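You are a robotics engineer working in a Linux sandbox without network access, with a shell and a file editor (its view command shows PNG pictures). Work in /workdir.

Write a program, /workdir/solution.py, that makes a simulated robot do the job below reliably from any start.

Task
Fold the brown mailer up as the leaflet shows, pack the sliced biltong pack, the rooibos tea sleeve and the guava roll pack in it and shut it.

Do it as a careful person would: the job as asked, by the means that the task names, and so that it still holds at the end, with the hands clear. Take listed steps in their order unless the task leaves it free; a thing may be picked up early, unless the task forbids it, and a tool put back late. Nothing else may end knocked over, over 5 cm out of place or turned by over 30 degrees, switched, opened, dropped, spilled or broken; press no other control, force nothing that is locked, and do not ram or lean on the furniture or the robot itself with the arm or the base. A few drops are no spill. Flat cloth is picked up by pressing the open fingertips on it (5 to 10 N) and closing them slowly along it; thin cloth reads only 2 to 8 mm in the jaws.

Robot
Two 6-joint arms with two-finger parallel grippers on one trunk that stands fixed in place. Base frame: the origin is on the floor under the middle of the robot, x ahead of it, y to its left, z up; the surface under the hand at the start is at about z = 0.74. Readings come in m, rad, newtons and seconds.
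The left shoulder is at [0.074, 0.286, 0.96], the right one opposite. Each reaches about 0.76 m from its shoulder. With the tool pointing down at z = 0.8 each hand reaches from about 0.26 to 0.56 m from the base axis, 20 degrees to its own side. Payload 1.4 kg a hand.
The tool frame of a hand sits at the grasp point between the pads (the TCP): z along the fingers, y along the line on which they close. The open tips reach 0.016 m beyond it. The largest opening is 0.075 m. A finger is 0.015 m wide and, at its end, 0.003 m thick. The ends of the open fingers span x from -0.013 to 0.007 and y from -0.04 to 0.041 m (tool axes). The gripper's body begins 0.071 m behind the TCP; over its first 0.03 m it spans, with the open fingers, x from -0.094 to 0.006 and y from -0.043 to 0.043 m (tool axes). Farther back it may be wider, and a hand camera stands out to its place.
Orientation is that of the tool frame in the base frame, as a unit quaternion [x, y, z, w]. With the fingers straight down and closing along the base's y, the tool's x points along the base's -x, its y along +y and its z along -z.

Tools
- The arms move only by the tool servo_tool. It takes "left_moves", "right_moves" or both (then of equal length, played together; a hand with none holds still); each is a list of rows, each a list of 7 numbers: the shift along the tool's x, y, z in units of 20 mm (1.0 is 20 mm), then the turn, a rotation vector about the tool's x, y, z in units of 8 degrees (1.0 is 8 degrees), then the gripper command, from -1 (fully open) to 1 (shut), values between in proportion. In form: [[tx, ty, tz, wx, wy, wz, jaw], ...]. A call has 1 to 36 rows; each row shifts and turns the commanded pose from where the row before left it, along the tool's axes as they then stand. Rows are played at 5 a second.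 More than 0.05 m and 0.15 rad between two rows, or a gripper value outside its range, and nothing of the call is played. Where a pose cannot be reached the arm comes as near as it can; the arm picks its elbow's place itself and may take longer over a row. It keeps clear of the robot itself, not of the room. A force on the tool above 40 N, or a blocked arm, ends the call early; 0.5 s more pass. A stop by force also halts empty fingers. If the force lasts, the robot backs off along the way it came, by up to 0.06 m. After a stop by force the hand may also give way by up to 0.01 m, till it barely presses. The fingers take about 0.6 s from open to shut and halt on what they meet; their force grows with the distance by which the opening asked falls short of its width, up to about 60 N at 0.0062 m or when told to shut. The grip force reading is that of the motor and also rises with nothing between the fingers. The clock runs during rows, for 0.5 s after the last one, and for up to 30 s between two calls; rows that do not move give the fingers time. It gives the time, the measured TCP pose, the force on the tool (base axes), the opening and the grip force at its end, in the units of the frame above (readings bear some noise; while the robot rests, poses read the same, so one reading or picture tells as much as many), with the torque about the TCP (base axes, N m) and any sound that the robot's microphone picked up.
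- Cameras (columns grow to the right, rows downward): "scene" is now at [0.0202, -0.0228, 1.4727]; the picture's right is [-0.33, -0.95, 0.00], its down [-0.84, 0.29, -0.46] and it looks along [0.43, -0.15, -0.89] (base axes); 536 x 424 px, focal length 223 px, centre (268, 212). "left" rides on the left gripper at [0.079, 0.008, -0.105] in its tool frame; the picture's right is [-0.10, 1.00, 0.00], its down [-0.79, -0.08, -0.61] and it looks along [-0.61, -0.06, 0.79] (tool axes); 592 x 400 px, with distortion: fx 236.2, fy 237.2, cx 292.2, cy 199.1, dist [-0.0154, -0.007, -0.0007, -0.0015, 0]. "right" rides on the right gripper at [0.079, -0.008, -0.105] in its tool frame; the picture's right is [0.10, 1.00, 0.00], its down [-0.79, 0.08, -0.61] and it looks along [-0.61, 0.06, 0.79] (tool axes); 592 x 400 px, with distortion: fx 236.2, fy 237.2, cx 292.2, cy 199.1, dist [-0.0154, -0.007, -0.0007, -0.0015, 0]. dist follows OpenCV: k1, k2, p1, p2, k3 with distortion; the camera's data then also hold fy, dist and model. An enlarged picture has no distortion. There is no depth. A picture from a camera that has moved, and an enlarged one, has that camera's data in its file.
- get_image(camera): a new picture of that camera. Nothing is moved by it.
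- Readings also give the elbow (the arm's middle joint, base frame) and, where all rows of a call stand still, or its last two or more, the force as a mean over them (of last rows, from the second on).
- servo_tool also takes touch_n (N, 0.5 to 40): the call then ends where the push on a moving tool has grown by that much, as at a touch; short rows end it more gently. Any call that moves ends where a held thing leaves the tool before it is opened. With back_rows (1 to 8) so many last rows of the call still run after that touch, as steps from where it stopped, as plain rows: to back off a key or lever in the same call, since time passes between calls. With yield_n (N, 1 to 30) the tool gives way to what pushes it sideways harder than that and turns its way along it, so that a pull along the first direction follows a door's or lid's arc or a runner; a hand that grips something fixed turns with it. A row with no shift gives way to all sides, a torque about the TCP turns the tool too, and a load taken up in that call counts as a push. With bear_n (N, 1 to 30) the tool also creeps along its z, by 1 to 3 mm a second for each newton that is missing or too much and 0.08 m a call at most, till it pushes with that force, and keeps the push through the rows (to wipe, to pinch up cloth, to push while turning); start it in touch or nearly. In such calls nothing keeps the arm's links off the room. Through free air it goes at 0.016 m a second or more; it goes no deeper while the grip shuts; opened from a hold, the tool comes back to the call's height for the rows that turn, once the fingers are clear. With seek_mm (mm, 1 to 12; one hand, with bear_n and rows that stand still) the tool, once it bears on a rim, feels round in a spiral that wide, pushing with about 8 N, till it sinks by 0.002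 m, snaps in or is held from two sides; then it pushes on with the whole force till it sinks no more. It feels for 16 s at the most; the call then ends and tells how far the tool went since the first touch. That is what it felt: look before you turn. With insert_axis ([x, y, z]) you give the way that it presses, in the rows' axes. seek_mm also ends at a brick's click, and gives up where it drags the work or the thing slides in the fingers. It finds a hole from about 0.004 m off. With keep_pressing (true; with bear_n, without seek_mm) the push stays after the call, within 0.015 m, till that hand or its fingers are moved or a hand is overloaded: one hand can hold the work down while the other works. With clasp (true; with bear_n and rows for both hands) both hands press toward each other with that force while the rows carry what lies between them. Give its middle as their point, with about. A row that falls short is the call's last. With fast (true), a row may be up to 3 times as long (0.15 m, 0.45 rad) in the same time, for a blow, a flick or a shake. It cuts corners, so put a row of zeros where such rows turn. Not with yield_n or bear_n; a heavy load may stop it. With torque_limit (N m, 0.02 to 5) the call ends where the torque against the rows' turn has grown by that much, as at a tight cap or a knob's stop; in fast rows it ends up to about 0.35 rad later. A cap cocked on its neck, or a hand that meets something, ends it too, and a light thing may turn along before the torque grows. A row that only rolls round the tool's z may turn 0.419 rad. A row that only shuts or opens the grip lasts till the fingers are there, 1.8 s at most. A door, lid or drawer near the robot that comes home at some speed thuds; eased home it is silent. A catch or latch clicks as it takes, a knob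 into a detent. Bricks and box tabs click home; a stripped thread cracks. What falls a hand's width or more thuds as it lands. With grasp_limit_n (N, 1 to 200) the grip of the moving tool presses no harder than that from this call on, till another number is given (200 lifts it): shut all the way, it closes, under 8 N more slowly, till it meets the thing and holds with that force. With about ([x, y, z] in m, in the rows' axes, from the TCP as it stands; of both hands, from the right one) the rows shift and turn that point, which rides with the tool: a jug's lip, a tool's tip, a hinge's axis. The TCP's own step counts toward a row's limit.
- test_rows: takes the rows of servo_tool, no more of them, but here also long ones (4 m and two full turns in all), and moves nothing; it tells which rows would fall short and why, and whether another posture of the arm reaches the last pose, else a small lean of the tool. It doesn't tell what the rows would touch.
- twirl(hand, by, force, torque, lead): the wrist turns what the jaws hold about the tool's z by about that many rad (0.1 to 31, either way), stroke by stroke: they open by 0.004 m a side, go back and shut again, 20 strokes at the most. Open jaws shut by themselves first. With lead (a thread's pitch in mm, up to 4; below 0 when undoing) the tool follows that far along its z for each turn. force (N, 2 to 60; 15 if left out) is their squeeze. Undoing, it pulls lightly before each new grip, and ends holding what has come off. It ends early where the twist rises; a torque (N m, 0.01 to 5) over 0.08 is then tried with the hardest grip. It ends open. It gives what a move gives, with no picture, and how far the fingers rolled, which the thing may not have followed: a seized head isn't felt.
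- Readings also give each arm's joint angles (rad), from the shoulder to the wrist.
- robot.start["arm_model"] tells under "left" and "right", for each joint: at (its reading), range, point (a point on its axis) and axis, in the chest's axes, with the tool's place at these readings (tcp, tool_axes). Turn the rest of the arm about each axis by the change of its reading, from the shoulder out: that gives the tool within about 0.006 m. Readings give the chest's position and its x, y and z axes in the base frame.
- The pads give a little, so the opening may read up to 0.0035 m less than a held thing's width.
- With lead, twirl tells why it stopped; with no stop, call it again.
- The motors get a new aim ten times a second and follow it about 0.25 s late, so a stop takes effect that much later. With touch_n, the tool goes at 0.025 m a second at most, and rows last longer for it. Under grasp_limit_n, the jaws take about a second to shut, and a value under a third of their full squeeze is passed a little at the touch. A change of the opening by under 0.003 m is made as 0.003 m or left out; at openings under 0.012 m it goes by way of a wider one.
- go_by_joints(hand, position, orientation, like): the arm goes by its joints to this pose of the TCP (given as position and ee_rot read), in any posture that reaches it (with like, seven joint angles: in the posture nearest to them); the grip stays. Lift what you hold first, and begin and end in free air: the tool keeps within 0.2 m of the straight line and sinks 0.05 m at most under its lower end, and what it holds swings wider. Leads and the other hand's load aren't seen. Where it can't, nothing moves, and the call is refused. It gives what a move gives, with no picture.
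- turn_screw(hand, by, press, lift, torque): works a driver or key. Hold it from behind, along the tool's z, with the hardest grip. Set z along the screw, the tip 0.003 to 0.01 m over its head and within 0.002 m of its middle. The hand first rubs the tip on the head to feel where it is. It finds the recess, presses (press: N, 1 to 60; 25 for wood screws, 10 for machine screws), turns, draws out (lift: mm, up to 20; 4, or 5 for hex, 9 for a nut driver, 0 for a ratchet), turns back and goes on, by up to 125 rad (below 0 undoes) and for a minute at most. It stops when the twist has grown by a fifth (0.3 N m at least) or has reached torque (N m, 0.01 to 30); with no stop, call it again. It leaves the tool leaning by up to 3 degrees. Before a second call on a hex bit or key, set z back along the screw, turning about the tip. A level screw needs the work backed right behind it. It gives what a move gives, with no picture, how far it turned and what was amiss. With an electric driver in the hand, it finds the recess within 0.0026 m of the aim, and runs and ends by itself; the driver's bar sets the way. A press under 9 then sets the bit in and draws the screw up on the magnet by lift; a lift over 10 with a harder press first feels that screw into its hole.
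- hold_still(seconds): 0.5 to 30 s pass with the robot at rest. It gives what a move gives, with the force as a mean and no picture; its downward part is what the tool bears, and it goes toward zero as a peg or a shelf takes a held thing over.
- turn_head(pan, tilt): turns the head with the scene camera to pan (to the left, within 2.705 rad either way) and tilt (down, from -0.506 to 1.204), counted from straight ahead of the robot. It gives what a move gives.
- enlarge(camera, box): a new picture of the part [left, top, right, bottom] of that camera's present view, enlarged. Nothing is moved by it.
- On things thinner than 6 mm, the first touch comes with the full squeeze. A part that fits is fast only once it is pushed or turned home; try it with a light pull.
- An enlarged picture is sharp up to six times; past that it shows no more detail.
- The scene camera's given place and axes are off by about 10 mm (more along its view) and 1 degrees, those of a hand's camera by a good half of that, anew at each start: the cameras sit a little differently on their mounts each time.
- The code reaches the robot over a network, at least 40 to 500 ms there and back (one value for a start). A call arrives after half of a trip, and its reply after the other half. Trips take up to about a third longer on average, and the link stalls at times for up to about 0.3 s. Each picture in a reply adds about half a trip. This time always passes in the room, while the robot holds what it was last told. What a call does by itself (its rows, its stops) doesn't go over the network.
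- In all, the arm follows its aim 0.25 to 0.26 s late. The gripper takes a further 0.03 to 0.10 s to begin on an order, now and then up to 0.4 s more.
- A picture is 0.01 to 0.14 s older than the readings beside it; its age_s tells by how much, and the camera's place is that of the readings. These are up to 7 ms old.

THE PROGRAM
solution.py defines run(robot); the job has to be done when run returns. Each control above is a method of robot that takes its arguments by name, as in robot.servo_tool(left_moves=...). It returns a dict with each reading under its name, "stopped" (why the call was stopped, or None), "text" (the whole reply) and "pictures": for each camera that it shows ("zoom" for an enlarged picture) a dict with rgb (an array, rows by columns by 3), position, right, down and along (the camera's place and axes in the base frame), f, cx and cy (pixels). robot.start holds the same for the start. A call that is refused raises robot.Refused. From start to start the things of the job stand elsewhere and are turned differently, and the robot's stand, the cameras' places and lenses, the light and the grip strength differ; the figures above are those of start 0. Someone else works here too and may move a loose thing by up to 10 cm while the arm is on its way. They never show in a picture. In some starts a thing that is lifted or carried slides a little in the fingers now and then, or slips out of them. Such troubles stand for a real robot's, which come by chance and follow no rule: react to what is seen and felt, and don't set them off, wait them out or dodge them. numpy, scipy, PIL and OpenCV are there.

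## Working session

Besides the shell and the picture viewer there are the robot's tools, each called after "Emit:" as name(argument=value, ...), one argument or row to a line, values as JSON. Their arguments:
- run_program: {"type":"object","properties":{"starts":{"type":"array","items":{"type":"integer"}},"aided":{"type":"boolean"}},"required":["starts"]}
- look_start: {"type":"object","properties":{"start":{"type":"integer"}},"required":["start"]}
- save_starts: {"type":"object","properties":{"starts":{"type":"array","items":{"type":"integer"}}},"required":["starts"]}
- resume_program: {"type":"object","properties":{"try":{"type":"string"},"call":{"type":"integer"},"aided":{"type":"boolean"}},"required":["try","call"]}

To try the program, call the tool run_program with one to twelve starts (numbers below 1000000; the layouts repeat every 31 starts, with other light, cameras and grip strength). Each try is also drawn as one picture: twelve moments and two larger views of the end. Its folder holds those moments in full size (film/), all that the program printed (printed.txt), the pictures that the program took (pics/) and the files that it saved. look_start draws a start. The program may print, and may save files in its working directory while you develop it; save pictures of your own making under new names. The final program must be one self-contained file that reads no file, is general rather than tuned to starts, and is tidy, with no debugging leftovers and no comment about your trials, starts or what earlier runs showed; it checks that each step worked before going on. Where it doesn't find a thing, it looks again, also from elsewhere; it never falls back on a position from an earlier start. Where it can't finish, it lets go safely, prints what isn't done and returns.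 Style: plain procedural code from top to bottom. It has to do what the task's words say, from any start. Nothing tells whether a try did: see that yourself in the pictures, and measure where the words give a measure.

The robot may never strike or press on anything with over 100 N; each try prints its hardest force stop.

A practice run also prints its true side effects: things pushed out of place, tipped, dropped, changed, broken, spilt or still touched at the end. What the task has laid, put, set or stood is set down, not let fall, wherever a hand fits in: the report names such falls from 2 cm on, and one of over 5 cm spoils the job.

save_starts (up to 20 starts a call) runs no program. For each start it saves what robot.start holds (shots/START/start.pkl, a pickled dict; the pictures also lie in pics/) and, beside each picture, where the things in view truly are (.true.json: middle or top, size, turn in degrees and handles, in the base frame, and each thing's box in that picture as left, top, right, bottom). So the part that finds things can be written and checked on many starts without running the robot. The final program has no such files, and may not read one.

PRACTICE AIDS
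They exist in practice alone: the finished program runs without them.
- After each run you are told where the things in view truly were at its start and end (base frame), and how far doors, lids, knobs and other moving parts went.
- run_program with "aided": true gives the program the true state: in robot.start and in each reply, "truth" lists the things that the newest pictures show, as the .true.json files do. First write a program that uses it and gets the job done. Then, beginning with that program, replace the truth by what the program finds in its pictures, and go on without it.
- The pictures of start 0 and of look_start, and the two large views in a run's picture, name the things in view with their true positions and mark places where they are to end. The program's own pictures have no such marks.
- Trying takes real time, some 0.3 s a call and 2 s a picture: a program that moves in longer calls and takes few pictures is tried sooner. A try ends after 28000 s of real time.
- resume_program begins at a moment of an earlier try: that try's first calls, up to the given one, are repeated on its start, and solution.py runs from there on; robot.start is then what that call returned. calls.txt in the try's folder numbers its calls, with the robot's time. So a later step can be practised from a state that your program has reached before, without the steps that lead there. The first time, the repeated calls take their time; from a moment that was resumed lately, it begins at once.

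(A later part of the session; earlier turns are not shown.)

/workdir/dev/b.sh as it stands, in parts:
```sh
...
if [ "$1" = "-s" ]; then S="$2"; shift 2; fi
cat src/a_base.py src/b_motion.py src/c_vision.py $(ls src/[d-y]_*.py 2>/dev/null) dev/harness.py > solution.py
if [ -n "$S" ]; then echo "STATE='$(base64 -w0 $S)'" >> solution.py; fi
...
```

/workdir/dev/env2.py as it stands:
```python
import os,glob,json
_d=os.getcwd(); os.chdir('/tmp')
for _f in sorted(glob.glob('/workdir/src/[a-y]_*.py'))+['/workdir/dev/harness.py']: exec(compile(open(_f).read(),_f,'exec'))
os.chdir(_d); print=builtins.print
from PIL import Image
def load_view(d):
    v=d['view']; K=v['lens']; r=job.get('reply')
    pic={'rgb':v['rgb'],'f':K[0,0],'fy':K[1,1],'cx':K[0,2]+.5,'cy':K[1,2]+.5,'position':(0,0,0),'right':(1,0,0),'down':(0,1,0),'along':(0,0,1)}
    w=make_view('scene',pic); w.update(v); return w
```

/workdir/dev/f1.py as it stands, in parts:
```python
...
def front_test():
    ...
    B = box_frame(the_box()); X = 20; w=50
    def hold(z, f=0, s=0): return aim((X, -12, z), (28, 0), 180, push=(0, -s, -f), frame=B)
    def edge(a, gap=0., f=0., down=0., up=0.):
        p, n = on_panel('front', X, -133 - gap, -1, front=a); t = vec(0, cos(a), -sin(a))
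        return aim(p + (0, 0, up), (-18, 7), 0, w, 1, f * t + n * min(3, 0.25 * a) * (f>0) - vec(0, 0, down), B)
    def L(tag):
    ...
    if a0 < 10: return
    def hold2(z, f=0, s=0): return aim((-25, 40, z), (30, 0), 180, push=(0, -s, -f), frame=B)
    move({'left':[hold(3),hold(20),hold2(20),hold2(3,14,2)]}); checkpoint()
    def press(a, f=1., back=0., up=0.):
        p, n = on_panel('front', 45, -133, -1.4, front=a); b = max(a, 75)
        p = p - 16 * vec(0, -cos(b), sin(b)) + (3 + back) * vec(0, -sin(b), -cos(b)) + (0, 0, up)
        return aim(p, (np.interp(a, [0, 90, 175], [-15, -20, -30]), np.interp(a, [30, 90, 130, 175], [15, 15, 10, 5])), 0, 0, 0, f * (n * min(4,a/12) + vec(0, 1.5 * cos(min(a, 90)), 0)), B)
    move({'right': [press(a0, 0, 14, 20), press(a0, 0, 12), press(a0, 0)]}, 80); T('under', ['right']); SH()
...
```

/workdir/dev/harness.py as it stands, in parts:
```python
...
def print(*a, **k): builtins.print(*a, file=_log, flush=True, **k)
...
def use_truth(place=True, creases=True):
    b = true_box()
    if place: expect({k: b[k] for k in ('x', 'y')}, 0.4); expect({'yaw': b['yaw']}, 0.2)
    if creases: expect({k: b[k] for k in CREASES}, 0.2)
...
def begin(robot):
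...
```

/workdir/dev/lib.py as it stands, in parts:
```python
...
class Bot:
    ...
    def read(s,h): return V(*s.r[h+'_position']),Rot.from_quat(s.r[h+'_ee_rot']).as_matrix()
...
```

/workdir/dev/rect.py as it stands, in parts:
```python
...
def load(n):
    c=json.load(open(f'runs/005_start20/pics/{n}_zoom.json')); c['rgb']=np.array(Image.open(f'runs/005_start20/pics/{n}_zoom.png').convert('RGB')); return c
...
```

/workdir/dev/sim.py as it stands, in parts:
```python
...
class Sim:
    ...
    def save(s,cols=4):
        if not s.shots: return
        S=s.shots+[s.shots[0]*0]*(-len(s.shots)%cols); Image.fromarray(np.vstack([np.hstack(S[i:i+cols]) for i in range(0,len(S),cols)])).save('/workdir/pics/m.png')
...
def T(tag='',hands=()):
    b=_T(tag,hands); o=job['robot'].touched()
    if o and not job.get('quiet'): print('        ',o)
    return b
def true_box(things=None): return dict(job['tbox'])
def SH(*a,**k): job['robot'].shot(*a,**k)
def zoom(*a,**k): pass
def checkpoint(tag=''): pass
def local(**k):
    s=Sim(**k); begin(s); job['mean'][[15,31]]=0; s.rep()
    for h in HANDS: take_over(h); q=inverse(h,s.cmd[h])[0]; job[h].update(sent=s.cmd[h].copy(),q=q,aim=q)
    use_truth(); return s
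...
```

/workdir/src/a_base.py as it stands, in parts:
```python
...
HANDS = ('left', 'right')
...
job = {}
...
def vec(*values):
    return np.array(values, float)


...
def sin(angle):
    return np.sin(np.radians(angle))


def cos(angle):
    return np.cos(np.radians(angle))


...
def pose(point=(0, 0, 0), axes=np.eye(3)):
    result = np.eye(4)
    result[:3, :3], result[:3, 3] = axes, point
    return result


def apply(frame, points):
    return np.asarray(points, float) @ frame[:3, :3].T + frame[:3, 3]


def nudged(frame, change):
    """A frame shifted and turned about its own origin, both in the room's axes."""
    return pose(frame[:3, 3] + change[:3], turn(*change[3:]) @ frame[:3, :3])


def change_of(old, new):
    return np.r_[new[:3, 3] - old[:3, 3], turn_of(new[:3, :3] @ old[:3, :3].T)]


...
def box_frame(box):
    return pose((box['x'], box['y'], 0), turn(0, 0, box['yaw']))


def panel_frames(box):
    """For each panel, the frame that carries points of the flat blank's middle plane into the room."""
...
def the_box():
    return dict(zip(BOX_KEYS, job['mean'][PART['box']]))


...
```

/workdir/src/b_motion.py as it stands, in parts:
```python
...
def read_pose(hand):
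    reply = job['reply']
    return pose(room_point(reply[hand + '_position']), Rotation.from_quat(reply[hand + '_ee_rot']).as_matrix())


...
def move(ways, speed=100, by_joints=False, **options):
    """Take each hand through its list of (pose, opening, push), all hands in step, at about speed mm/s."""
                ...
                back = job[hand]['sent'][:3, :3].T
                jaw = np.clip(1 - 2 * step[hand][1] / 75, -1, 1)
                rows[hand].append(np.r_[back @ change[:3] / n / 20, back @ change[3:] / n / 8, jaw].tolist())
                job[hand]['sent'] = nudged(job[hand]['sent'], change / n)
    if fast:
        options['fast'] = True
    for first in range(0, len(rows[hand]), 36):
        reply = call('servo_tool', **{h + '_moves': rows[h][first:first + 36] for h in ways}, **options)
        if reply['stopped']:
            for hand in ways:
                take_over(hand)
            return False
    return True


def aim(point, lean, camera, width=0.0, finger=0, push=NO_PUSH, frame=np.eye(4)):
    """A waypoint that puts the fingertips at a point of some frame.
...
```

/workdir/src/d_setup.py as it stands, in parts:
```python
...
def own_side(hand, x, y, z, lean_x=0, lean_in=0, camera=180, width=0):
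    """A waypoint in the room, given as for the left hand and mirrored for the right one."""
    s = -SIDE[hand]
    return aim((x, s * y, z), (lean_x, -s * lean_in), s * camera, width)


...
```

```bash
cd /workdir && cat src/c_vision.py
```

```text
# ---------------------------------------------------------------- seeing

def camera_axes(picture):
    u, _, v = np.linalg.svd(np.c_[picture['right'], picture['down'], picture['along']])
    return u @ v


def mount(hand):
    """The pose that a hand's camera is said to have in the tool's frame."""
    s = -SIDE[hand]
    axes = camera_axes({'right': (-0.099 * s, 0.995, 0.0), 'down': (-0.785, -0.078 * s, -0.614),
                        'along': (-0.611, -0.061 * s, 0.789)})
    return pose((79, 8 * s, -105), axes)


def camera_pose(view, mean):
    if view['source'] == 'scene':
        return nudged(view['given'], mean[PART['scene']])
    hand = view['source']
    return true_pose(hand, view['q'], mean) @ nudged(mount(hand), mean[PART[hand]][9:15])


def make_view(source, picture):
    """A picture without distortion, with its colour maps and what is needed to place its camera."""
    rgb = np.ascontiguousarray(picture['rgb'])
    lens = np.array([[picture['f'], 0, picture['cx'] - 0.5],
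                     [0, picture.get('fy', picture['f']), picture['cy'] - 0.5], [0, 0, 1]])
    if 'dist' in picture:
        rgb = cv2.undistort(rgb, lens, np.array(picture['dist'], float))
    smooth = cv2.GaussianBlur(rgb.astype(np.float32), (0, 0), 0.8)
    log = np.log(smooth + 6)
    view = {'source': source, 'rgb': rgb, 'lens': lens, 'light': smooth.mean(2),
            'warm': log[..., 0] - log[..., 2], 'green': 2 * log[..., 1] - log[..., 0] - log[..., 2],
            'red over blue': smooth[..., 0] - smooth[..., 2],
            'given': pose(room_point(picture['position']), camera_axes(picture))}
    if source != 'scene':
        view['q'] = read_joints(source)
    view['edges'] = card_edges(view)
    return view


def photo(source):
    return make_view(source, call('get_image', camera=source)['pictures'][source])


def project(view, camera, points):
    local = (points - camera[:3, 3]) @ camera[:3, :3] @ view['lens'].T
    return local[..., :2] / np.maximum(local[..., 2:], 1), local[..., 2]


def sample(image, pixels):
    pixels = pixels.astype(np.float32)
    return cv2.remap(image, pixels[:, :1], pixels[:, 1:], cv2.INTER_LINEAR, borderMode=cv2.BORDER_REPLICATE)[:, 0]


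def card_edges(view):
    """Pixels where brown card borders on the blue table, and the outward normal at each."""
    warm, green, light = view['warm'], view['green'], view['light']
    du, dv = (cv2.Sobel(view['red over blue'], cv2.CV_32F, *order) / 8 for order in ((1, 0), (0, 1)))
    slope = np.hypot(du, dv)
    v, u = (index[:32000] + 3 for index in np.nonzero(((slope > 3) & (warm > -0.25))[3:-3, 3:-3]))
    if not len(u):
        return np.zeros((0, 2)), np.zeros((0, 2))
    pixels = np.c_[u, v].astype(float)
    normals = -np.c_[du[v, u], dv[v, u]] / slope[v, u][:, None]
    before, here, after = sample(slope, pixels - normals), slope[v, u], sample(slope, pixels + normals)
    keep = (here >= before) & (here > after)
    pixels += normals * np.clip((before - after) / (2 * np.minimum(before - 2 * here + after, -1e-3)),
                                -0.5, 0.5)[:, None]
    for distance in (2.5, 4.5):
        inside = pixels - distance * normals
        keep &= (sample(warm, inside) > 0.12) & (sample(green, inside) > -0.04) & (sample(light, inside) > 30)
    keep &= np.min([sample(warm, pixels + distance * normals) for distance in (2, 3.5, 5, 7)], 0) < -0.12
    return pixels[keep], normals[keep]


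def rim_of(outlines, step=2.5):
    """Points along closed outlines, and the direction at each."""
    points, directions = [], []
    for outline in outlines:
        for a, b in zip(outline, outline[1:] + outline[:1]):
            a, b = vec(*a, 0), vec(*b, 0)
            n = int(round(np.linalg.norm(b - a) / step))
            points += [a + (b - a) * (k + 0.5) / n for k in range(n)]
            directions += [unit(b - a) for _ in range(n)]
    return np.array(points), np.array(directions)


RIMS = {name: rim_of([panel[3]] + (SLOTS if name == 'floor' else [])) for name, panel in PANELS.items()}


def paint(mask, view, camera, corners, value):
    """Fill the picture of a flat shape, cut off where it passes behind the camera."""
    depths = (corners - camera[:3, 3]) @ camera[:3, 2] - 10
    kept = []
    for a, b, near, far in zip(corners, np.roll(corners, -1, 0), depths, np.roll(depths, -1)):
        if near > 0:
            kept.append(a)
        if near * far < 0:
            kept.append(a + (b - a) * near / (near - far))
    if len(kept) > 2:
        pixels = project(view, camera, np.array(kept))[0]
        cv2.fillPoly(mask, [np.round(pixels * 16).astype(np.int32)], value, shift=4)


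def silhouette(view, camera, box):
    """Points of the box's outline in a view: their panels, places, pixels and outward normals."""
    mask = np.zeros(view['light'].shape, np.uint8)
    panels, points, ahead = [], [], []
    for index, (name, frame) in enumerate(panel_frames(box).items()):
        face = THICK / 2 * np.sign((camera[:3, 3] - frame[:3, 3]) @ frame[:3, 2])
        for outline, value in [(PANELS[name][3], 1)] + [(slot, 0) for slot in SLOTS if name == 'floor']:
            paint(mask, view, camera, apply(frame, [(x, y, face) for x, y in outline]), value)
        rim, directions = RIMS[name]
        panels.append(np.full(len(rim), index))
        points.append(apply(frame, rim + (0, 0, face)))
        ahead.append(apply(frame, rim + directions + (0, 0, face)))
    panels, points = np.concatenate(panels), np.vstack(points)
    pixels, depths = project(view, camera, points)
    along = project(view, camera, np.vstack(ahead))[0] - pixels
    normals = np.c_[along[:, 1], -along[:, 0]] / (np.linalg.norm(along, axis=1)[:, None] + 1e-9)
    one, other = (sample(mask.astype(np.float32), pixels + s * 1.8 * normals) for s in (1, -1))
    normals[one > other] *= -1
    keep = (abs(one - other) > 0.5) & (depths > 20) & (pixels > -40).all(1) & (pixels < vec(*mask.shape[::-1]) + 40).all(1)
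    return panels[keep], points[keep], pixels[keep], normals[keep]


def carried_by():
    """Which creases each panel turns with."""
    table = np.zeros((len(PANELS), len(CREASES)))
    for row, name in enumerate(PANELS):
        while name != 'floor':
            table[row, CREASES.index(name)] = 1
            name = PANELS[name][0]
    return table


CARRIED_BY = carried_by()


def pixel_slopes(view, camera, box, panels, points, normals):
    """How far outline points move along their normals for a unit change of the camera and of the box."""
    here = project(view, camera, points)[0]
    pull = np.array([((project(view, camera, points + 0.01 * e)[0] - here) * normals).sum(1) * 100
                     for e in np.eye(3)]).T
    frames = panel_frames(box)
    columns = [-pull, -np.radians(np.cross(points - camera[:3, 3], pull)), pull[:, :2],
               np.radians(np.cross(points - frames['floor'][:3, 3], pull))[:, 2]]
    for index, name in enumerate(CREASES):
        _, point, axis, _ = PANELS[name]
        lever = np.cross(points - apply(frames[name], (*point, 0)), pull)
        columns.append(np.radians(lever @ frames[name][:3, :3] @ vec(*axis, 0)) * CARRIED_BY[panels, index])
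    return np.column_stack(columns)


def changed(camera, box, change):
    return nudged(camera, change[:6]), {key: box[key] + value for key, value in zip(BOX_KEYS, change[6:])}


def match_outline(view, camera, box, spread, change, scale):
    """Refine a change of camera and box till the box's outline lies on the picture's edges."""
    edges, edge_normals = view['edges']
    prior = np.linalg.inv(spread)
    weight, hits = prior, 0
    for scale in np.maximum(scale * 0.72 ** np.arange(int(np.log(scale) / 0.33) + 4), 1):
        state = changed(camera, box, change)
        panels, points, pixels, normals = silhouette(view, *state)
        if min(len(pixels), len(edges)) < 10:
            break
        distances, nearest = cKDTree(np.c_[pixels, normals * (2 * scale + 4)]).query(
            np.c_[edges, edge_normals * (2 * scale + 4)])
        close = distances < 3 * scale + 4
        nearest = nearest[close]
        misses = ((pixels[nearest] - edges[close]) * normals[nearest]).sum(1)
        slopes = pixel_slopes(view, *state, panels[nearest], points[nearest], normals[nearest])
        trust = 1 / (1 + (misses / scale) ** 2) ** 2 / (3 * scale) ** 2
        weight = slopes.T @ (slopes * trust[:, None]) + prior
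        change = change - np.linalg.solve(weight, slopes.T @ (trust * misses) + prior @ change)
        hits = int((abs(misses) < 1.5).sum())
    return change, np.linalg.inv(weight), hits


def best_guess(view, camera, box, spread):
    """Of many likely changes of camera and box, the one whose outline lies nearest to the picture's edges."""
    edges, edge_normals = view['edges']
    panels, points, pixels, normals = (part[::2] for part in silhouette(view, camera, box))
    if min(len(pixels), len(edges)) < 10:
        return np.zeros(len(spread)), 1
    height, width = view['light'].shape
    nearness = np.empty((8, height + 2, width + 2), np.float32)
    for k in range(8):
        free = np.ones((height, width), np.uint8)
        u, v = np.round(edges[edge_normals @ vec(cos(45 * k), sin(45 * k)) > 0.8]).astype(int).T
        free[v, u] = 0
        nearness[k] = np.pad(np.exp(-cv2.distanceTransform(free, cv2.DIST_L2, 3) ** 2 / 72), 1)
    sectors = np.round(np.degrees(np.arctan2(normals[:, 1], normals[:, 0])) / 45).astype(int) % 8
    draws = np.random.default_rng(0).normal(size=(4000, len(spread))) * np.linspace(0, 1.5, 4000)[:, None] ** 0.3
    tries = draws @ np.linalg.cholesky(spread).T
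    du, dv = (tries @ pixel_slopes(view, camera, box, panels, points, np.tile(e, (len(points), 1))).T
              for e in np.eye(2))
    u = np.clip(np.round(pixels[:, 0] + du), -1, width).astype(int) + 1
    v = np.clip(np.round(pixels[:, 1] + dv), -1, height).astype(int) + 1
    scores = nearness[sectors, v, u].sum(1)
    return tries[scores.argmax()], float(np.clip(np.median(np.hypot(du, dv)), 3, 12))


def observe(view, least=0.4):
    """Update the belief from a view of the box; tells whether the box's outline was found in it."""
    mean, spread = job['mean'], job['spread']
    camera, box = camera_pose(view, mean), the_box()
    link = np.zeros((25, len(mean)))
    link[6:, PART['box']] = np.eye(19)
    for i in range(len(mean))[PART[view['source']]]:
        link[:6, i] = change_of(camera, camera_pose(view, mean + 0.01 * np.eye(len(mean))[i])) * 100
    jitter = 0.1 if view['source'] == 'scene' else 1.0
    doubt = link @ spread @ link.T + np.diag(np.r_[jitter * vec(0.8, 0.8, 0.8, 0.25, 0.25, 0.25), [0.01] * 19] ** 2)
    guess, scale = best_guess(view, camera, box, doubt)
    change, after, hits = max((match_outline(view, camera, box, doubt, start, scale) for start in (0 * guess, guess)),
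                              key=lambda result: result[2] - result[0] @ np.linalg.solve(doubt, result[0]))
    view['fit'] = changed(camera, box, change) + (hits, change, np.sqrt(np.diag(doubt)))
    if hits < max(40, least * len(view['edges'][0])):
        return False
    gain = spread @ link.T @ np.linalg.inv(doubt)
    job['mean'] = mean + gain @ change
    job['spread'] = spread - gain @ (doubt - after) @ gain.T
    return True
```

```bash
cd /workdir && python - <<'E'
import re
p='src/b_motion.py'; s=open(p).read()
s=s.replace("""        if reply['stopped']:
            for hand in ways:""","""        if reply['stopped'] or 'out of reach' in reply['text']:
            for hand in ways:""")
open(p,'w').write(s)
p='dev/f1.py'; s=open(p).read()
s=s.replace("return aim((X, -12, z), (28, 0), 180, push=(0, -s, -f), frame=B)","return aim((X, 5, z), (40, -15), 250, push=(0, -s, -f), frame=B)")
s=s.replace("aim(p + (0, 0, up), (-18, 7), 0, w, 1","aim(p + (0, 0, up), (-25, 7), 0, w, 1")
s=s.replace("return aim((-25, 40, z), (30, 0), 180, push=(0, -s, -f), frame=B)","return aim((-10, 40, z), (45, -10), 230, push=(0, -s, -f), frame=B)")
s=s.replace("(np.interp(a, [0, 90, 175], [-15, -20, -30])","(np.interp(a, [0, 90, 175], [-25, -30, -35])")
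open(p,'w').write(s)
E
cat > /tmp/t.py <<'E'
exec(open('/workdir/dev/env2.py').read()); exec(open('/workdir/dev/sim.py').read()); exec(open('/workdir/dev/f1.py').read())
s=local(x=405,y=-14,yaw=-88.6); front_test(); s.save()
E
time python /tmp/t.py
```

```text
[2] above (405,-14,-88.6) 
[3] down (405,-14,-88.6)  | l tip[20.1  1.4  4.7] e[ 0.1 -3.4  1.7] F[-0.7  1.5 16.9] w-0.3 | r tip[  24.  -115.2    4.6] e[ 3.2 -2.8  1.3] F[ 0.8 -0.6 10.8] w50.0
         L:tip>floor:15 R:tip>table:9
lead 83mm 12.3deg dq[-0.7  5.7  2.9  1.   8.7 -2.2]
5 first (405,-88.6) (0, 0) tip[  22.  -132.9    2.3] lean6.4 a0.2 edge z0.3 F[ 0.4 -5.4 -3.7] lead 36mm 6.9deg dq[-0.8 -1.1 -1.5 -3.2 -2.8  1.4]
7 back (405,-88.6) (0, 0) tip[  21.7 -139.2    2. ] lean6.4 a0.0 edge z0.0 F[ 1.5 -0.4  9.4] lead 20mm 3.1deg dq[ 0.1  1.8  0.8  0.3 -0.2 -0.3]
9 in (405,-88.6) (0, 0) tip[  21.1 -132.8    2. ] lean6.6 a0.0 edge z0.0 F[  3.5 -11.9   6. ] lead 44mm 9.1deg dq[-1.4  0.6 -1.8 -5.2 -5.4  2.3]
11 6 (405,-88.6) (0, 0) tip[  21.  -132.7    7.2] lean6.4 a4.0 edge z5.0 F[-0.2 -8.3 -4.4] lead 58mm 11.3deg dq[-1.4 -1.6 -2.2 -5.5 -5.2  2.2]
13 12 (405,-88.6) (0, 0) tip[  21.  -131.8   14.7] lean6.4 a10.0 edge z12.4 F[-0.2 -8.8 -4.6] lead 63mm 12.3deg dq[-1.5 -1.7 -2.4 -6.1 -5.6  2.4]
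15 18 (405,-88.6) (0, 0) tip[  21.1 -130.5   20.9] lean6.3 a14.8 edge z18.3 F[-0.6 -8.8 -4.6] lead 61mm 12.1deg dq[-1.6 -1.6 -2.3 -5.9 -5.6  2.4]
17 30 (405,-88.6) (0, 0) tip[ 12.3 -81.7  48.6] lean14.8 a5.0 edge z6.2 F[-0.3 -0.7 -3.6] lead 7mm 0.8deg dq[-0.1 -0.6 -0.5  0.3 -0.2  0.3]
19 45 (405,-88.6) (0, 0) tip[ 17.4 -78.7  57.8] lean13.4 a5.0 edge z6.2 F[-0.5 -0.8 -3.5] lead 7mm 0.8deg dq[-0.1 -0.6 -0.5  0.4  0.3  0.3]
21 60 (405,-88.6) (0, 0) tip[ 20.2 -72.5  64.8] lean11.7 a5.0 edge z6.2 F[ 3.  -5.1  0.9] lead 2mm 0.6deg dq[-0.1  0.6 -0.5  0.3  0.3  0.3]
[22] free (405,-14,-88.6) front=5
         L:tip>floor:19 R:pad>front:7 R:tip>table:22
real	0m4.094s
user	0m4.200s
sys	0m0.072s
```

```bash
cd /workdir && cat > dev/f2.py <<'E'
def shaped(angles):
    return panel_frames({**the_box(), 'x': 0, 'y': 0, 'yaw': 0, **angles})
def lead(h):
    c=change_of(read_pose(h),job[h]['sent']); return f"lead {np.linalg.norm(c[:3]):.0f}mm {np.linalg.norm(c[3:]):.1f}deg"
def holding(hand, x, y, z, push=(0, 0, 0), lean=0):
    return aim((x, y, z), (0, lean), 270, 50, 0, push, box_frame(the_box()))
def front_test():
    move({hand: [own_side(hand, 330, 220, 100, 0, 0, 180)] for hand in HANDS}, 250, by_joints=True)
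    B = box_frame(the_box()); w = 45; n = 'right front ear'; P = 4.5
    def edge(e, gap=0., f=0., down=0., up=0., depth=2., lean=9, w=w):
        F = shaped({n: e})[n]; p = apply(F, (157 + gap, -102, -0.6)); d = vec(-sin(lean), 0, -cos(lean))
        return aim(p + depth * d + (0, 0, up), (-lean, 0), 270, w, 1, -f * F[:3, 0] + F[:3, 2] * min(1.5, 0.15 * e) - vec(0, 0, down), B)
    move({'left': [holding('left', -35, -40, 50)], 'right': [edge(0, 8, up=50)]}, 250, by_joints=True); T('above'); SH()
    move({'left': [holding('left', -35, -40, 8), holding('left', -35, -40, 3, (2, 0, -12))], 'right': [edge(0, 6, up=8), edge(0, 6, down=2, depth=0.8)]}, 80); T('down', HANDS); print(lead('left'))
    move({'right': [edge(0, -2, P, 2, depth=0.8)]}, 30); T('in', ['right'])
    move({'right': [edge(0, -2, P, depth=0.8)] + [edge(e, -2, P, depth=0.8) for e in (5, 10, 20)]}, 30); T('20', ['right'])
    move({'right': [edge(e, -2, f, depth=d) for e, f, d in ((30, P, 1), (40, 3, 2), (50, 2, 5), (60, 1, 12), (70, 0, 22))]}, 40); T('70', ['right']); SH()
    move({'right': [edge(75, 0, 0, depth=28, lean=15, w=0)]}, 60, grasp_limit_n=40); T('pinched', ['right']); SH(); zoom((100, -60, 30), 50)
    H = np.linalg.inv(B @ shaped({n: 75})[n]) @ edge(75, 0, 0, depth=28, lean=15, w=0)[0]
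    def carry(a, w=0., f=1., out=0):
        F = B @ shaped({n: 75, 'front': a})[n] @ H; r = apply(np.linalg.inv(B), F[:3, 3]) - (0, -61.5, 0); r[0] = 0
        return F @ pose((0, 0, -out)), w, f * B[:3, :3] @ np.cross((-1, 0, 0), r) / (r @ r) * min(200, 15 * a)
    move({'right': [carry(a) for a in (5, 15, 25, 35, 45)]}, 60); T('carried', ['right']); SH(); zoom((100, -60, 30), 50)
    move({'right': [carry(24, f=0), carry(22, 60, 0), carry(22, 60, 0, 60)]}, 80); a0 = T('free')['front']; SH()
    if a0 < 10: return
    checkpoint()
def push_test():
    B = box_frame(the_box()); a0 = true_box()['front']
    def press(a, f=1., back=0., up=0.):
        p = apply(shaped({'front': a})['front'], (50, -133, -1.4)); nn = shaped({'front': a})['front'][:3, 2]; b = max(a, 70)
        p = p - 14 * vec(0, -cos(b), sin(b)) + (4 + back) * vec(0, -sin(b), -cos(b)) + (0, 0, up)
        return aim(p, (-25, np.interp(a, [30, 90, 130, 175], [15, 15, 10, 5])), 270, 0, 0, f * (nn * min(4, a / 12) + vec(0, 1.5 * cos(min(a, 90)), 0)), B)
    move({'left': [holding('left', -35, -40, 3), holding('left', -35, -40, 20), holding('left', -50, 45, 20), holding('left', -50, 45, 3, (0, -2, -13))], 'right': [press(a0, 0, 14, 70)]})
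    move({'right': [press(a0, 0, 12), press(a0, 0)]}, 80); T('under', HANDS); SH()
    last = a0
    for top in (90, 130, 150, 175):
        move({'right': [press(a) for a in np.linspace(last, top, 8)]}, 60); zoom((0, -40, 30), 50); T(f'push {top}', ['right']); last = top; SH()
    move({'right': [press(175, f=2.5)]}, 60); zoom((0, -40, 30), 50); T('hard', ['right'])
    move({'right': [press(a, f=max(0, (a - 90) / 90)) for a in range(175, 60, -15)] + [press(70, 0, 5, 40)]}, 100); zoom((0, -40, 30), 50); T('released', ['right']); SH()
    checkpoint()
def run(robot):
    begin(robot); use_truth(); front_test(); use_truth(); push_test()
E
cat > /tmp/t.py <<'E'
exec(open('/workdir/dev/env2.py').read()); exec(open('/workdir/dev/sim.py').read()); exec(open('/workdir/dev/f2.py').read())
s=local(x=405,y=-14,yaw=-88.6); front_test(); use_truth(); push_test(); s.save()
E
time python /tmp/t.py
```

```text
[2] above (405,-14,-88.6) 
[3] down (405,-14,-88.6)  | l tip[-34.3 -42.    2.8] e[ 0.7 -1.9 -0.2] F[-1.   1.1 14.4] w49.8 | r tip[ 185.1 -102.9    4. ] e[-0.  -0.8  7.5] F[ 0.8 -1.7 13.7] w44.9
         L:pad>floor:6 L:tip>floor:7 R:tip>table:24
lead 35mm 2.1deg
[4] in (405,-14,-88.6)  | r tip[ 177.7 -101.7    3.9] e[0.5 0.3 7.4] F[ 6.3 -4.8 12.4] w45.2
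         L:pad>floor:6 L:tip>floor:7 R:tip>table:25
[5] 20 (405,-14,-88.6)  | r tip[154.1 -98.7  20. ] e[-18.6   3.2   4.4] F[ 0.8 -0.5 -3.4] w45.0
         L:pad>floor:7 L:tip>floor:7 R:tip>table:11
[6] 70 (405,-14,-88.6)  | r tip[ 131.3 -100.6   29.6] e[-6.4  1.4  1.9] F[ 2.4 -4.8  2.1] w45.0
         L:pad>floor:7 L:tip>floor:7
[7] pinched (405,-14,-88.6)  | r tip[ 101.1 -100.5   31.9] e[-6.6  1.5  2.5] F[ 2.4 -4.8  2.2] w0.0
         L:pad>floor:7 L:tip>floor:7
  IK [8] right -5.3 [ 17.   72.2  55.4  93.2  25.7 -12.2]
  LIMIT 8 {'right': (np.float64(2.7), array([ 16.8,  67.7,  61.4,  85.2,  25.6, -12.9]))}
[8] carried (405,-14,-88.6)  | r tip[102.6 -41.4  25. ] e[-0.5 11.5 -4.9] F[  1.8 -10.5   1.8] w-0.0
         L:pad>floor:7 L:tip>floor:7
[9] free (405,-14,-88.6) 
         L:pad>floor:7 L:tip>floor:7
[11] under (405,-14,-88.6)  | l tip[-54.1  39.2   3.2] e[-3.9 -5.4  0.2] F[ 2.9  7.8 15.8] w49.9 | r tip[  24.9 -125.4    5.3] e[-23.4   6.6  18.9] F[-1.4 -2.7  2.2] w-0.2
         L:pad>floor:7 L:tip>floor:10 R:camera>plate:121 R:tip>front:8
[12] push 90 (405,-14,-88.6)  | r tip[ 48.5 -40.4  68.5] e[-1.5 25.1  9.1] F[ 1.8 -5.5  1.3] w0.0
         L:pad>floor:6 L:tip>floor:9 R:tip>front:10
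[13] push 130 (405,-14,-88.6)  | r tip[ 55.1 -12.9  46.6] e[ 4.7 14.9 -2.3] F[ 1.4 -5.6  1.1] w0.0
         L:pad>floor:6 L:tip>floor:9
[14] push 150 (405,-14,-88.6)  | r tip[56.9 -7.  27.4] e[ 6.5  6.9 -7.2] F[ 1.3 -5.9  1.4] w0.0
         L:pad>floor:6 L:tip>floor:9
[15] push 175 (405,-14,-88.6)  | r tip[58.  -7.7  4.3] e[ 7.6 -2.9 -7.3] F[ 2.2 -6.5  3.9] w-0.0
         L:pad>floor:6 L:tip>floor:9 R:tip>floor:2
[16] hard (405,-14,-88.6)  | r tip[58.1 -7.7  4.2] e[ 7.6 -2.9 -7.4] F[ 0.  -0.2 10.4] w-0.1
         L:pad>floor:6 L:tip>floor:9 R:tip>floor:8
[17] released (405,-14,-88.6)  | r tip[ 49.3 -90.   93.5] e[-0.6  0.8  1.6] F[ 0.6  0.5 -2.8] w0.0
         L:pad>floor:6 L:tip>floor:9 R:tip>floor:8
real	0m7.465s
user	0m7.348s
sys	0m0.084s
```

```bash
cd /workdir && python - <<'E'
p='dev/f2.py'; s=open(p).read()
s=s.replace("(-lean, 0), 270, w, 1, -f","(-lean, 0), 270, w, -1, -f")
s=s.replace("        return F @ pose((0, 0, -out)), w,","        F = nudged(F, np.r_[0, 0, 0, B[:3, 0] * 0.45 * a])\n        return F @ pose((0, 0, -out)), w,")
s=s.replace("grasp_limit_n=40","grasp_limit_n=20")
s=s.replace("[15, 15, 10, 5])), 270, 0, 0","[15, 15, 10, 5])), 0, 0, 0")
open(p,'w').write(s)
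E
time python /tmp/t.py
```

```text
[2] above (405,-14,-88.6) 
[3] down (405,-14,-88.6)  | l tip[-34.3 -42.    2.8] e[ 0.7 -1.9 -0.2] F[-1.   1.1 14.4] w49.8 | r tip[ 141.7 -103.     3.8] e[ 1.  -1.   0.3] F[0.2 0.4 6.2] w44.9
         L:pad>floor:6 L:tip>floor:7 R:tip>table:9
lead 35mm 2.1deg
[4] in (405,-14,-88.6)  | r tip[ 134.6 -101.9    3.8] e[1.8 0.1 0.3] F[ 7.7 -5.1  5.4] w45.2
         L:pad>floor:6 L:tip>floor:7 R:pad>Rfrontear:7 R:tip>table:8
[5] 20 (405,-14,-88.6) Rfe=19 | r tip[ 131.9 -101.9   22. ] e[ 2.1  0.  -0.3] F[ 5.8 -0.3 -3.1] w45.3
         L:pad>floor:7 L:tip>floor:7 R:pad>Rfrontear:5 R:tip>table:3
[6] 70 (405,-14,-88.6) Rfe=34 | r tip[ 124.7 -102.1   33.7] e[29.  -0.2 -0.8] F[11.  -4.2  5.5] w45.4
         L:pad>floor:7 L:tip>floor:7 R:pad>Rfrontear:10
[7] pinched (405,-13,-88.8) Rfe=18 | r tip[103.2 -99.9  32. ] e[-5.7  1.9  2.6] F[-2.   5.1 -1.7] w-0.0
         L:pad>floor:8 L:tip>floor:8
[8] carried (405,-13,-88.8) Rfe=18 | r tip[108.2 -49.6  43.3] e[-0.8 15.3 -3. ] F[ 1.2 -7.3  0.9] w0.0
         L:pad>floor:7 L:tip>floor:7
[9] free (405,-13,-88.8) Rfe=18
         L:pad>floor:7 L:tip>floor:7
[11] under (405,-13,-88.8) Rfe=18 | l tip[-54.3  39.2   3.3] e[-4.1 -5.4  0.3] F[ 3.4  8.7 15.9] w49.9 | r tip[  44.6 -135.9    2.5] e[-4.9 -3.9 16.8] F[ 11.  -14.2  28.8] w-0.3
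         L:pad>floor:7 L:tip>floor:10 R:tip>front:6 R:tip>table:109
[12] push 90 (407,-14,-88.0) Rfe=18 | r tip[ 45.6 -45.   71.4] e[-2.6 22.6 12. ] F[ 2.8 -5.1  1.3] w-0.0
         L:pad>floor:14 L:tip>floor:17 R:tip>front:6 R:tip>table:25
[13] push 130 (407,-14,-88.0) Rfe=18 | r tip[ 52.3 -17.9  49.4] e[ 3.3 12.1  0.4] F[ 2.3 -5.3  1.1] w0.0
         L:pad>floor:6 L:tip>floor:9
[14] push 150 (407,-14,-88.0) Rfe=18 | r tip[ 54.6 -12.6  29.5] e[ 5.3  3.6 -5.2] F[ 2.1 -5.5  1.3] w-0.0
         L:pad>floor:6 L:tip>floor:9
[15] push 175 (407,-14,-88.0) Rfe=18 | r tip[ 56.4 -14.    4.6] e[ 7. -7. -7.] F[ 2.6 -6.2  3.8] w0.0
         L:pad>floor:6 L:tip>floor:9 R:tip>floor:14
[16] hard (407,-14,-88.0) Rfe=18 | r tip[ 56.4 -14.    4.5] e[ 7.  -7.  -7.1] F[-0.2 -0.8 10.5] w-0.0
         L:pad>floor:6 L:tip>floor:8 R:tip>floor:8
[17] released (407,-14,-88.0) Rfe=18 | r tip[ 47.2 -92.2  93.5] e[-0.7  0.7  1.6] F[ 0.4  0.8 -2.9] w-0.0
         L:pad>floor:6 L:tip>floor:8 R:tip>floor:8
real	0m8.127s
user	0m8.280s
sys	0m0.044s
```

```bash
cd /workdir && python - <<'E'
p='dev/f2.py'; s=open(p).read()
s=s.replace("((30, P, 1), (40, 3, 2), (50, 2, 5), (60, 1, 12), (70, 0, 22))","((30, P, 1), (45, 3, 2), (60, 2, 3), (75, 1, 4), (90, 0, 6), (90, 0, 24))")
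s=s.replace("edge(75,","edge(80,").replace("n: 75","n: 80").replace("lean=15","lean=10")
open(p,'w').write(s)
E
time python /tmp/t.py
```

```text
[2] above (405,-14,-88.6) 
[3] down (405,-14,-88.6)  | l tip[-34.3 -42.    2.8] e[ 0.7 -1.9 -0.2] F[-1.   1.1 14.4] w49.8 | r tip[ 141.7 -103.     3.8] e[ 1.  -1.   0.3] F[0.2 0.4 6.2] w44.9
         L:pad>floor:6 L:tip>floor:7 R:tip>table:9
lead 35mm 2.1deg
[4] in (405,-14,-88.6)  | r tip[ 134.6 -101.9    3.8] e[1.8 0.1 0.3] F[ 7.7 -5.1  5.4] w45.2
         L:pad>floor:6 L:tip>floor:7 R:pad>Rfrontear:7 R:tip>table:8
[5] 20 (405,-14,-88.6) Rfe=19 | r tip[ 131.9 -101.9   22. ] e[ 2.1  0.  -0.3] F[ 5.8 -0.3 -3.1] w45.3
         L:pad>floor:7 L:tip>floor:7 R:pad>Rfrontear:5 R:tip>table:3
[6] 70 (405,-14,-88.6) Rfe=81 | r tip[  87.3 -101.7   60.2] e[12.1  0.2 24.1] F[10.2 -3.8 22.3] w45.1
         L:pad>floor:7 L:tip>floor:7 L:wrist>R:wrist:19 R:pad>Rfrontear:12 R:tip>Rfrontear:10
[7] pinched (405,-14,-88.6) Rfe=52 | r tip[ 97.6 -98.8  34.9] e[-7.5  3.   4.9] F[-1.7  3.1  0.5] w0.0
         L:pad>floor:9 L:tip>floor:9 L:wrist>R:wrist:8 R:pad>Rfrontear:14 R:tip>Rfrontear:19
[8] carried (405,-14,-88.6) Rfe=53 | r tip[104.8 -49.4  43.2] e[-0.6 15.1 -3.5] F[ 1.7 -7.5  0.8] w0.0
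         L:pad>floor:7 L:tip>floor:7
[9] free (405,-14,-88.6) Rfe=52
         L:pad>floor:7 L:tip>floor:7
[11] under (405,-14,-88.6) Rfe=53 | l tip[-54.3  39.2   3.3] e[-4.1 -5.4  0.3] F[ 3.4  8.6 15.9] w49.9 | r tip[  44.7 -136.     2.5] e[-4.8 -3.9 16.8] F[ 11.1 -14.4  29.3] w-0.2
         L:pad>floor:7 L:tip>floor:10 R:tip>front:5 R:tip>table:58
[12] push 90 (407,-15,-87.8) Rfe=53 | r tip[ 45.4 -45.1  71.5] e[-2.6 22.7 12.1] F[ 2.8 -5.1  1.3] w0.0
         L:pad>floor:9 L:tip>floor:13 R:tip>front:6 R:tip>table:26
[13] push 130 (407,-15,-87.8) Rfe=53 | r tip[ 52.2 -18.1  49.4] e[ 3.3 12.1  0.4] F[ 2.2 -5.3  1.1] w-0.0
         L:pad>floor:6 L:tip>floor:9
[14] push 150 (407,-15,-87.8) Rfe=53 | r tip[ 54.5 -12.7  29.6] e[ 5.3  3.6 -5.2] F[ 2.1 -5.5  1.3] w-0.0
         L:pad>floor:6 L:tip>floor:9
[15] push 175 (407,-15,-87.8) Rfe=53 | r tip[ 56.3 -14.2   4.6] e[ 6.9 -7.  -7. ] F[ 2.5 -6.2  3.8] w0.0
         L:pad>floor:6 L:tip>floor:8 R:tip>floor:12
[16] hard (407,-15,-87.8) Rfe=53 | r tip[ 56.3 -14.2   4.5] e[ 6.9 -7.  -7.1] F[-0.2 -0.8 10.5] w-0.0
         L:pad>floor:6 L:tip>floor:8 R:tip>floor:8
[17] released (407,-15,-87.8) Rfe=53 | r tip[ 47.  -92.4  93.5] e[-0.7  0.7  1.6] F[ 0.4  0.8 -2.9] w0.0
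         L:pad>floor:6 L:tip>floor:8 R:tip>floor:8
real	0m8.449s
user	0m8.601s
sys	0m0.045s
```

```bash
cd /workdir && python - <<'E'
p='dev/f2.py'; s=open(p).read()
s=s.replace("[edge(e, -2, f, depth=d) for e, f, d in ((30, P, 1), (45, 3, 2), (60, 2, 3), (75, 1, 4), (90, 0, 6), (90, 0, 24))]","[edge(e, -2, f, depth=d, lean=l) for e, f, d, l in ((30, 4, 2, 20), (40, 3, 5, 30), (50, 1, 12, 38), (52, 0, 32, 38))]")
s=s.replace("edge(80,","edge(52,").replace("n: 80","n: 52").replace("depth=28, lean=10","depth=32, lean=38")
s=s.replace("        F = nudged(F, np.r_[0, 0, 0, B[:3, 0] * 0.45 * a])\n","")
open(p,'w').write(s)
E
time python /tmp/t.py
```

```text
[2] above (405,-14,-88.6) 
[3] down (405,-14,-88.6)  | l tip[-34.3 -42.    2.8] e[ 0.7 -1.9 -0.2] F[-1.   1.1 14.4] w49.8 | r tip[ 141.7 -103.     3.8] e[ 1.  -1.   0.3] F[0.2 0.4 6.2] w44.9
         L:pad>floor:6 L:tip>floor:7 R:tip>table:9
lead 35mm 2.1deg
[4] in (405,-14,-88.6)  | r tip[ 134.6 -101.9    3.8] e[1.8 0.1 0.3] F[ 7.7 -5.1  5.4] w45.2
         L:pad>floor:6 L:tip>floor:7 R:pad>Rfrontear:7 R:tip>table:8
[5] 20 (405,-14,-88.6) Rfe=19 | r tip[ 131.9 -101.9   22. ] e[ 2.1  0.  -0.3] F[ 5.8 -0.3 -3.1] w45.3
         L:pad>floor:7 L:tip>floor:7 R:pad>Rfrontear:5 R:tip>table:3
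[6] 70 (407,-5,-91.4) Rfe=6 | r tip[ 137.2 -101.8   19.1] e[ 24.6  -2.7 -12.8] F[10.5  1.   5.1] w45.4
         L:pad>floor:21 L:tip>floor:21 R:pad>Rfrontear:21
[7] pinched (411,7,-94.1) Rfe=11 | r tip[144.1 -99.2  23.6] e[-2.1 -3.9  2.6] F[ 0.7 -2.3  3.1] w0.0
         L:pad>floor:13 L:tip>floor:13 R:pad>Rfrontear:7
[8] carried (411,7,-94.1) Rfe=11 | r tip[140.1 -58.5  44.6] e[-3.4 10.6  1. ] F[ 0.  -7.9  2.3] w-0.0
         L:pad>floor:7 L:tip>floor:7
[9] free (411,7,-94.1) Rfe=11
         L:pad>floor:7 L:tip>floor:7
[11] under (411,7,-94.1) Rfe=11 | l tip[-53.5  38.7   3.2] e[-3.4 -5.9  0.2] F[ 3.  10.1 15.9] w49.9 | r tip[  42.  -136.     2.5] e[-7.5 -3.9 16.8] F[  8.6 -10.2  19.9] w-0.2
         L:pad>floor:7 L:tip>floor:9 R:tip>front:6 R:tip>table:75
[12] push 90 (413,6,-93.2) Rfe=11 | r tip[ 45.9 -46.7  70. ] e[-2.  21.3 10.7] F[ 3.8 -4.4  1.2] w0.0
         L:pad>floor:15 L:tip>floor:17 R:tip>front:5 R:tip>table:22
[13] push 130 (413,6,-93.2) Rfe=11 | r tip[ 53.3 -18.6  48.2] e[ 4.4 11.7 -0.8] F[ 3.2 -4.8  1. ] w-0.0
         L:pad>floor:7 L:tip>floor:8
[14] push 150 (413,6,-93.2) Rfe=11 | r tip[ 55.8 -12.9  28.5] e[ 6.7  3.6 -6.2] F[ 3.  -5.1  1.3] w-0.0
         L:pad>floor:7 L:tip>floor:8
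[15] push 175 (413,6,-93.2) Rfe=11 | r tip[ 57.8 -13.8   4.5] e[ 8.4 -6.5 -7. ] F[ 3.7 -6.   4.2] w0.0
         L:pad>floor:7 L:tip>floor:8 R:tip>floor:5
[16] hard (413,6,-93.2) Rfe=11 | r tip[ 57.8 -13.8   4.5] e[ 8.4 -6.4 -7.1] F[-0.  -1.  10.9] w0.0
         L:pad>floor:7 L:tip>floor:8 R:tip>floor:9
[17] released (413,6,-93.2) Rfe=11 | r tip[ 46.6 -92.6  93.7] e[-0.9  0.6  1.8] F[ 0.4  0.7 -2.7] w-0.0
         L:pad>floor:7 L:tip>floor:8 R:tip>floor:9
real	0m10.064s
user	0m10.202s
sys	0m0.048s
```

```bash
cd /workdir && python - <<'E'
p='dev/f2.py'; s=open(p).read()
a=s.index("    move({'right': [edge(0, -2, P, depth=0.8)] + ["); b=s.index("    def carry")
s=s[:a]+"""    move({'right': [edge(0, -2, P, depth=0.8)] + [edge(e, -2, P, depth=0.8) for e in (5, 10, 20, 30, 42)]}, 30); T('42', ['right'])
    move({'right': [edge(42, 0, 0), edge(35, 16, 0, lean=20)]}, 60); e0 = T('let go', ['right'])[n]; SH()
    move({'right': [edge(e0, 12, 0, depth=8, lean=42), edge(e0, 0, 0, depth=10, lean=42), edge(35, 0, 0, depth=20, lean=42), edge(48, 0, 0, depth=32, lean=42)]}, 60); T('under', ['right']); SH()
    move({'right': [edge(48, 0, 0, depth=32, lean=42, w=0)]}, 60, grasp_limit_n=20); T('pinched', ['right']); SH(); zoom((100, -60, 30), 50)
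    H = np.linalg.inv(B @ shaped({n: 48})[n]) @ edge(48, 0, 0, depth=32, lean=42, w=0)[0]
"""+s[b:]
s=s.replace("n: 52","n: 48")
open(p,'w').write(s)
E
time python /tmp/t.py
```

```text
[2] above (405,-14,-88.6) 
[3] down (405,-14,-88.6)  | l tip[-34.3 -42.    2.8] e[ 0.7 -1.9 -0.2] F[-1.   1.1 14.4] w49.8 | r tip[ 141.7 -103.     3.8] e[ 1.  -1.   0.3] F[0.2 0.4 6.2] w44.9
         L:pad>floor:6 L:tip>floor:7 R:tip>table:9
lead 35mm 2.1deg
[4] in (405,-14,-88.6)  | r tip[ 134.6 -101.9    3.8] e[1.8 0.1 0.3] F[ 7.7 -5.1  5.4] w45.2
         L:pad>floor:6 L:tip>floor:7 R:pad>Rfrontear:7 R:tip>table:8
[5] 42 (405,-14,-88.6) Rfe=38 | r tip[ 122.8 -102.    39.2] e[ 3.5 -0.  -1.2] F[ 5.3 -0.1 -1.7] w45.2
         L:pad>floor:7 L:tip>floor:7 R:pad>Rfrontear:5 R:tip>table:3
[6] let go (405,-14,-88.6) Rfe=16 | r tip[ 133.9 -100.4   51.9] e[-4.1  1.5  3.2] F[-1.2  5.6 -1.4] w45.0
         L:pad>floor:8 L:tip>floor:8 R:pad>Rfrontear:4
[7] under (405,-14,-88.6) Rfe=48 | r tip[ 101.2 -101.7   34.7] e[0.7 0.3 0.1] F[ 2.6  5.4 -3.1] w45.1
         L:pad>floor:8 L:tip>floor:8 R:pad>Rfrontear:3
[8] pinched (405,-14,-89.1) Rfe=47 | r tip[ 117.8 -102.2   20.9] e[-0.6 -1.1  1.2] F[ 0.9 -1.6  2.7] w2.7
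         L:pad>floor:19 L:tip>floor:19 R:pad>Rfrontear:45
[9] carried (412,-9,-87.5) front=42 Rfe=46 | r tip[119.7 -76.4  41.7] e[-0.4  9.7 -1. ] F[-0.8 -9.3  2.3] w2.6
         L:pad>floor:12 L:tip>floor:12 R:pad>Rfrontear:47
[10] free (411,-9,-87.8) front=18 Rfe=23
         L:pad>floor:9 L:tip>floor:9 R:pad>Rfrontear:42
[12] under (411,-9,-87.8) front=19 Rfe=23 | l tip[-54.3  39.2   3.3] e[-4.  -5.4  0.3] F[ 3.7  9.2 15.9] w49.9 | r tip[  50.9 -130.7    6.3] e[ 0.9 -1.7 -1.3] F[ 2.6 -4.3  2.5] w-0.0
         L:pad>floor:7 L:tip>floor:11 R:tip>front:1
[13] push 90 (413,-10,-87.3) tilt(1, 1) front=83 Rfe=23 | r tip[ 50.  -71.8  57. ] e[ 1.2 -3.1 -1.9] F[ 2.8 -9.5  1.4] w-0.2
         L:pad>floor:7 L:tip>floor:12 R:tip>front:5
[14] push 130 (426,-12,-84.0) front=92 Rfe=23 | r tip[ 46.  -64.5  40.2] e[  2.  -17.1  -8.5] F[  1.7 -10.7   3. ] w-0.2
         L:pad>floor:16 L:tip>floor:17 R:tip>front:6
[15] push 150 (427,-12,-83.9) front=99 Rfe=23 | r tip[ 45.4 -61.   32.4] e[  0.5 -26.9  -2.2] F[  1.6 -14.1   9.8] w-0.3
         L:pad>floor:16 L:tip>floor:17 Router>Rfrontear:18 R:finger>front:11 R:tip>front:7
[16] push 175 (443,-11,-80.3) front=98 Rfe=23 | r tip[ 43.5 -78.    1.9] e[  1.3 -34.2  -9.6] F[ 0.2 -9.7  6.9] w-0.2
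         Louter>Lfrontear:1 L:pad>floor:8 L:tip>floor:14 Router>Rfrontear:23 R:finger>front:12 R:tip>front:4
[17] hard (443,-11,-80.3) front=98 Rfe=22 | r tip[ 43.6 -78.    1.7] e[  1.5 -34.2  -9.9] F[-1.9 -4.  13.6] w-0.3
         L:pad>floor:8 L:tip>floor:9 Router>Rfrontear:14 R:finger>front:9 R:tip>table:12
[18] released (446,-11,-79.4) front=55 Rfe=23 | r tip[  27.8 -130.3   93.6] e[-0.6  0.8  1.6] F[ 0.6  0.6 -2.9] w0.0
         L:pad>floor:13 L:tip>floor:13 Router>Rfrontear:9 R:finger>front:6 R:tip>front:3 R:tip>table:11
real	0m14.343s
user	0m14.483s
sys	0m0.052s
```

```bash
cd /workdir && python - <<'E'
import json,glob
rows=[]
for d in sorted(glob.glob('shots/*'),key=lambda p:int(p.split('/')[-1])):
    T={}
    for f in glob.glob(d+'/pics/*.true.json')+glob.glob(d+'/*.true.json'):
        j=json.load(open(f)); j=j if isinstance(j,list) else j.get('things',j)
        for t in j: T[t['name']]=t
    def P(n):
        t=[v for k,v in T.items() if k==n or (n!='brown mailer' and n in k)]
        if not t: return '      -       '
        t=t[0]; c=t.get('centre') or t.get('top'); return f"({c[0]*1000:4.0f},{c[1]*1000:4.0f},{t.get('yaw',0):4.0f})"
    print(d.split('/')[-1].rjust(2),P('brown mailer'),P('biltong'),P('rooibos'),P('guava'),P('leaflet'))
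print(list(T)); print([v for k,v in T.items() if 'leaf' in k])
E
```

```text
 0 ( 308, -52,-102) ( 455, 271,  92) ( 233,-474,-103) ( 523,-303,  61)       -       
 1 ( 389,  39, -75) ( 335, 503,-155) ( 583,-203,-106) ( 344,-294,  34)       -       
 2 ( 361,  14,-107) ( 558, 387, -91) ( 556,-289,-100) ( 405,-294, 154)       -       
 3 ( 371, -25, -34) ( 289, 293,-149) ( 462,-441,-165) ( 266,-334,-141)       -       
 4 ( 382, -36, 142) ( 544, 344,  31) ( 449,-388, 174) ( 405,-491,  40)       -       
 5 ( 481,  88, 155) ( 420, 362, 151) ( 412,-312,-142) ( 251,-397, -51)       -       
 6 ( 514, -60,  46) ( 399, 354, 126) ( 636,-269,-148) ( 453,-332,  68)       -       
 7 ( 253, -46, -85) ( 499, 287,   8) ( 469,-277, 167) ( 306,-370, -74)       -       
 8 ( 335, -72, -85) ( 660, 237, -78) ( 500,-406,-114) ( 523,-275, 170)       -       
 9 ( 289,-123,-102) ( 356, 348,  42) ( 552,-387,  -5) ( 410,-477, -50)       -       
10 ( 449,   6, -41) ( 479, 329,-158) ( 545,-336,-143) ( 372,-393,  12)       -       
11 ( 275,-123, -67) ( 461, 260,-170) ( 515,-447, 170) ( 243,-427, 123)       -       
12 ( 461, -57,  61) ( 308, 228,  31) ( 495,-388, 152) ( 286,-487, 118)       -       
13 ( 302,-104, -75) ( 481, 413, -61) ( 462,-472,  -4) ( 229,-426, 118)       -       
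14 ( 440,  78, -64) ( 314, 469, -47) ( 301,-386, -14) ( 317,-187,-126)       -       
15 ( 361,-124,-104) ( 619, 269,-106) ( 360,-538,  67) ( 575,-371,  61)       -       
16 ( 444,  93,  41) ( 295, 449,  49) ( 365,-279, 158) ( 215,-270, -47)       -       
17 ( 352,-110,-111) ( 400, 258, 118) ( 479,-383, 142) ( 493,-521,  70)       -       
18 ( 426,-124, -76) ( 460, 325, -40) ( 602,-276,  15) ( 338,-476, -16)       -       
19 ( 346, -83, -56) ( 411, 283,  41) ( 401,-418,  30) ( 254,-420,-123)       -       
20 ( 338,  -5, -90) ( 489, 254,  97) ( 555,-252,  84) ( 264,-362,-164)       -       
21 ( 354, -49, -76) ( 349, 402, 150) ( 243,-285,-177) ( 477,-331,  67)       -       
22 ( 429,  38, 156) ( 252, 271, -27) ( 470,-454,  80) ( 253,-362,-176)       -       
23 ( 380,-112, -90) ( 539, 203, 106) ( 356,-645,  47) ( 221,-440, -77) ( 668,-516,-104)
24 ( 424,  77,-144) ( 221, 192, -93) ( 503,-441, 102) ( 281,-569,  79)       -       
25 ( 367,-148, -88) ( 485, 152, 163) ( 481,-424,  35) ( 306,-581,-137)       -       
26 ( 364,  18,-109) ( 476, 338,   4) ( 521,-291,  32) ( 232,-412,-163)       -       
27 ( 556,  16,  86) ( 523, 322,  41) ( 414,-418, 138) ( 322,-225, 112)       -       
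28 ( 298,  25, -99) ( 547, 372, 175) ( 553,-378,  57) ( 405,-347, 118)       -       
29 ( 405, -14, -89) ( 619, 365, -82) ( 627,-298, 152) ( 371,-407, -63)       -       
30 ( 342,-125, -32) ( 425, 257, -53) ( 429,-388,  87) ( 223,-427, -34)       -       
['brown mailer', 'sliced biltong pack', 'brown mailer inside', 'rooibos tea sleeve', 'guava roll pack', 'brown mailer left back ear', 'brown mailer left outer wall', 'brown mailer left wall top', 'brown mailer right front ear', 'brown mailer left inner wall', 'brown mailer left lid wing', 'brown mailer back wall', 'brown mailer left front ear', 'brown mailer front wall', 'brown mailer lid', 'brown mailer right outer wall']
[]
```

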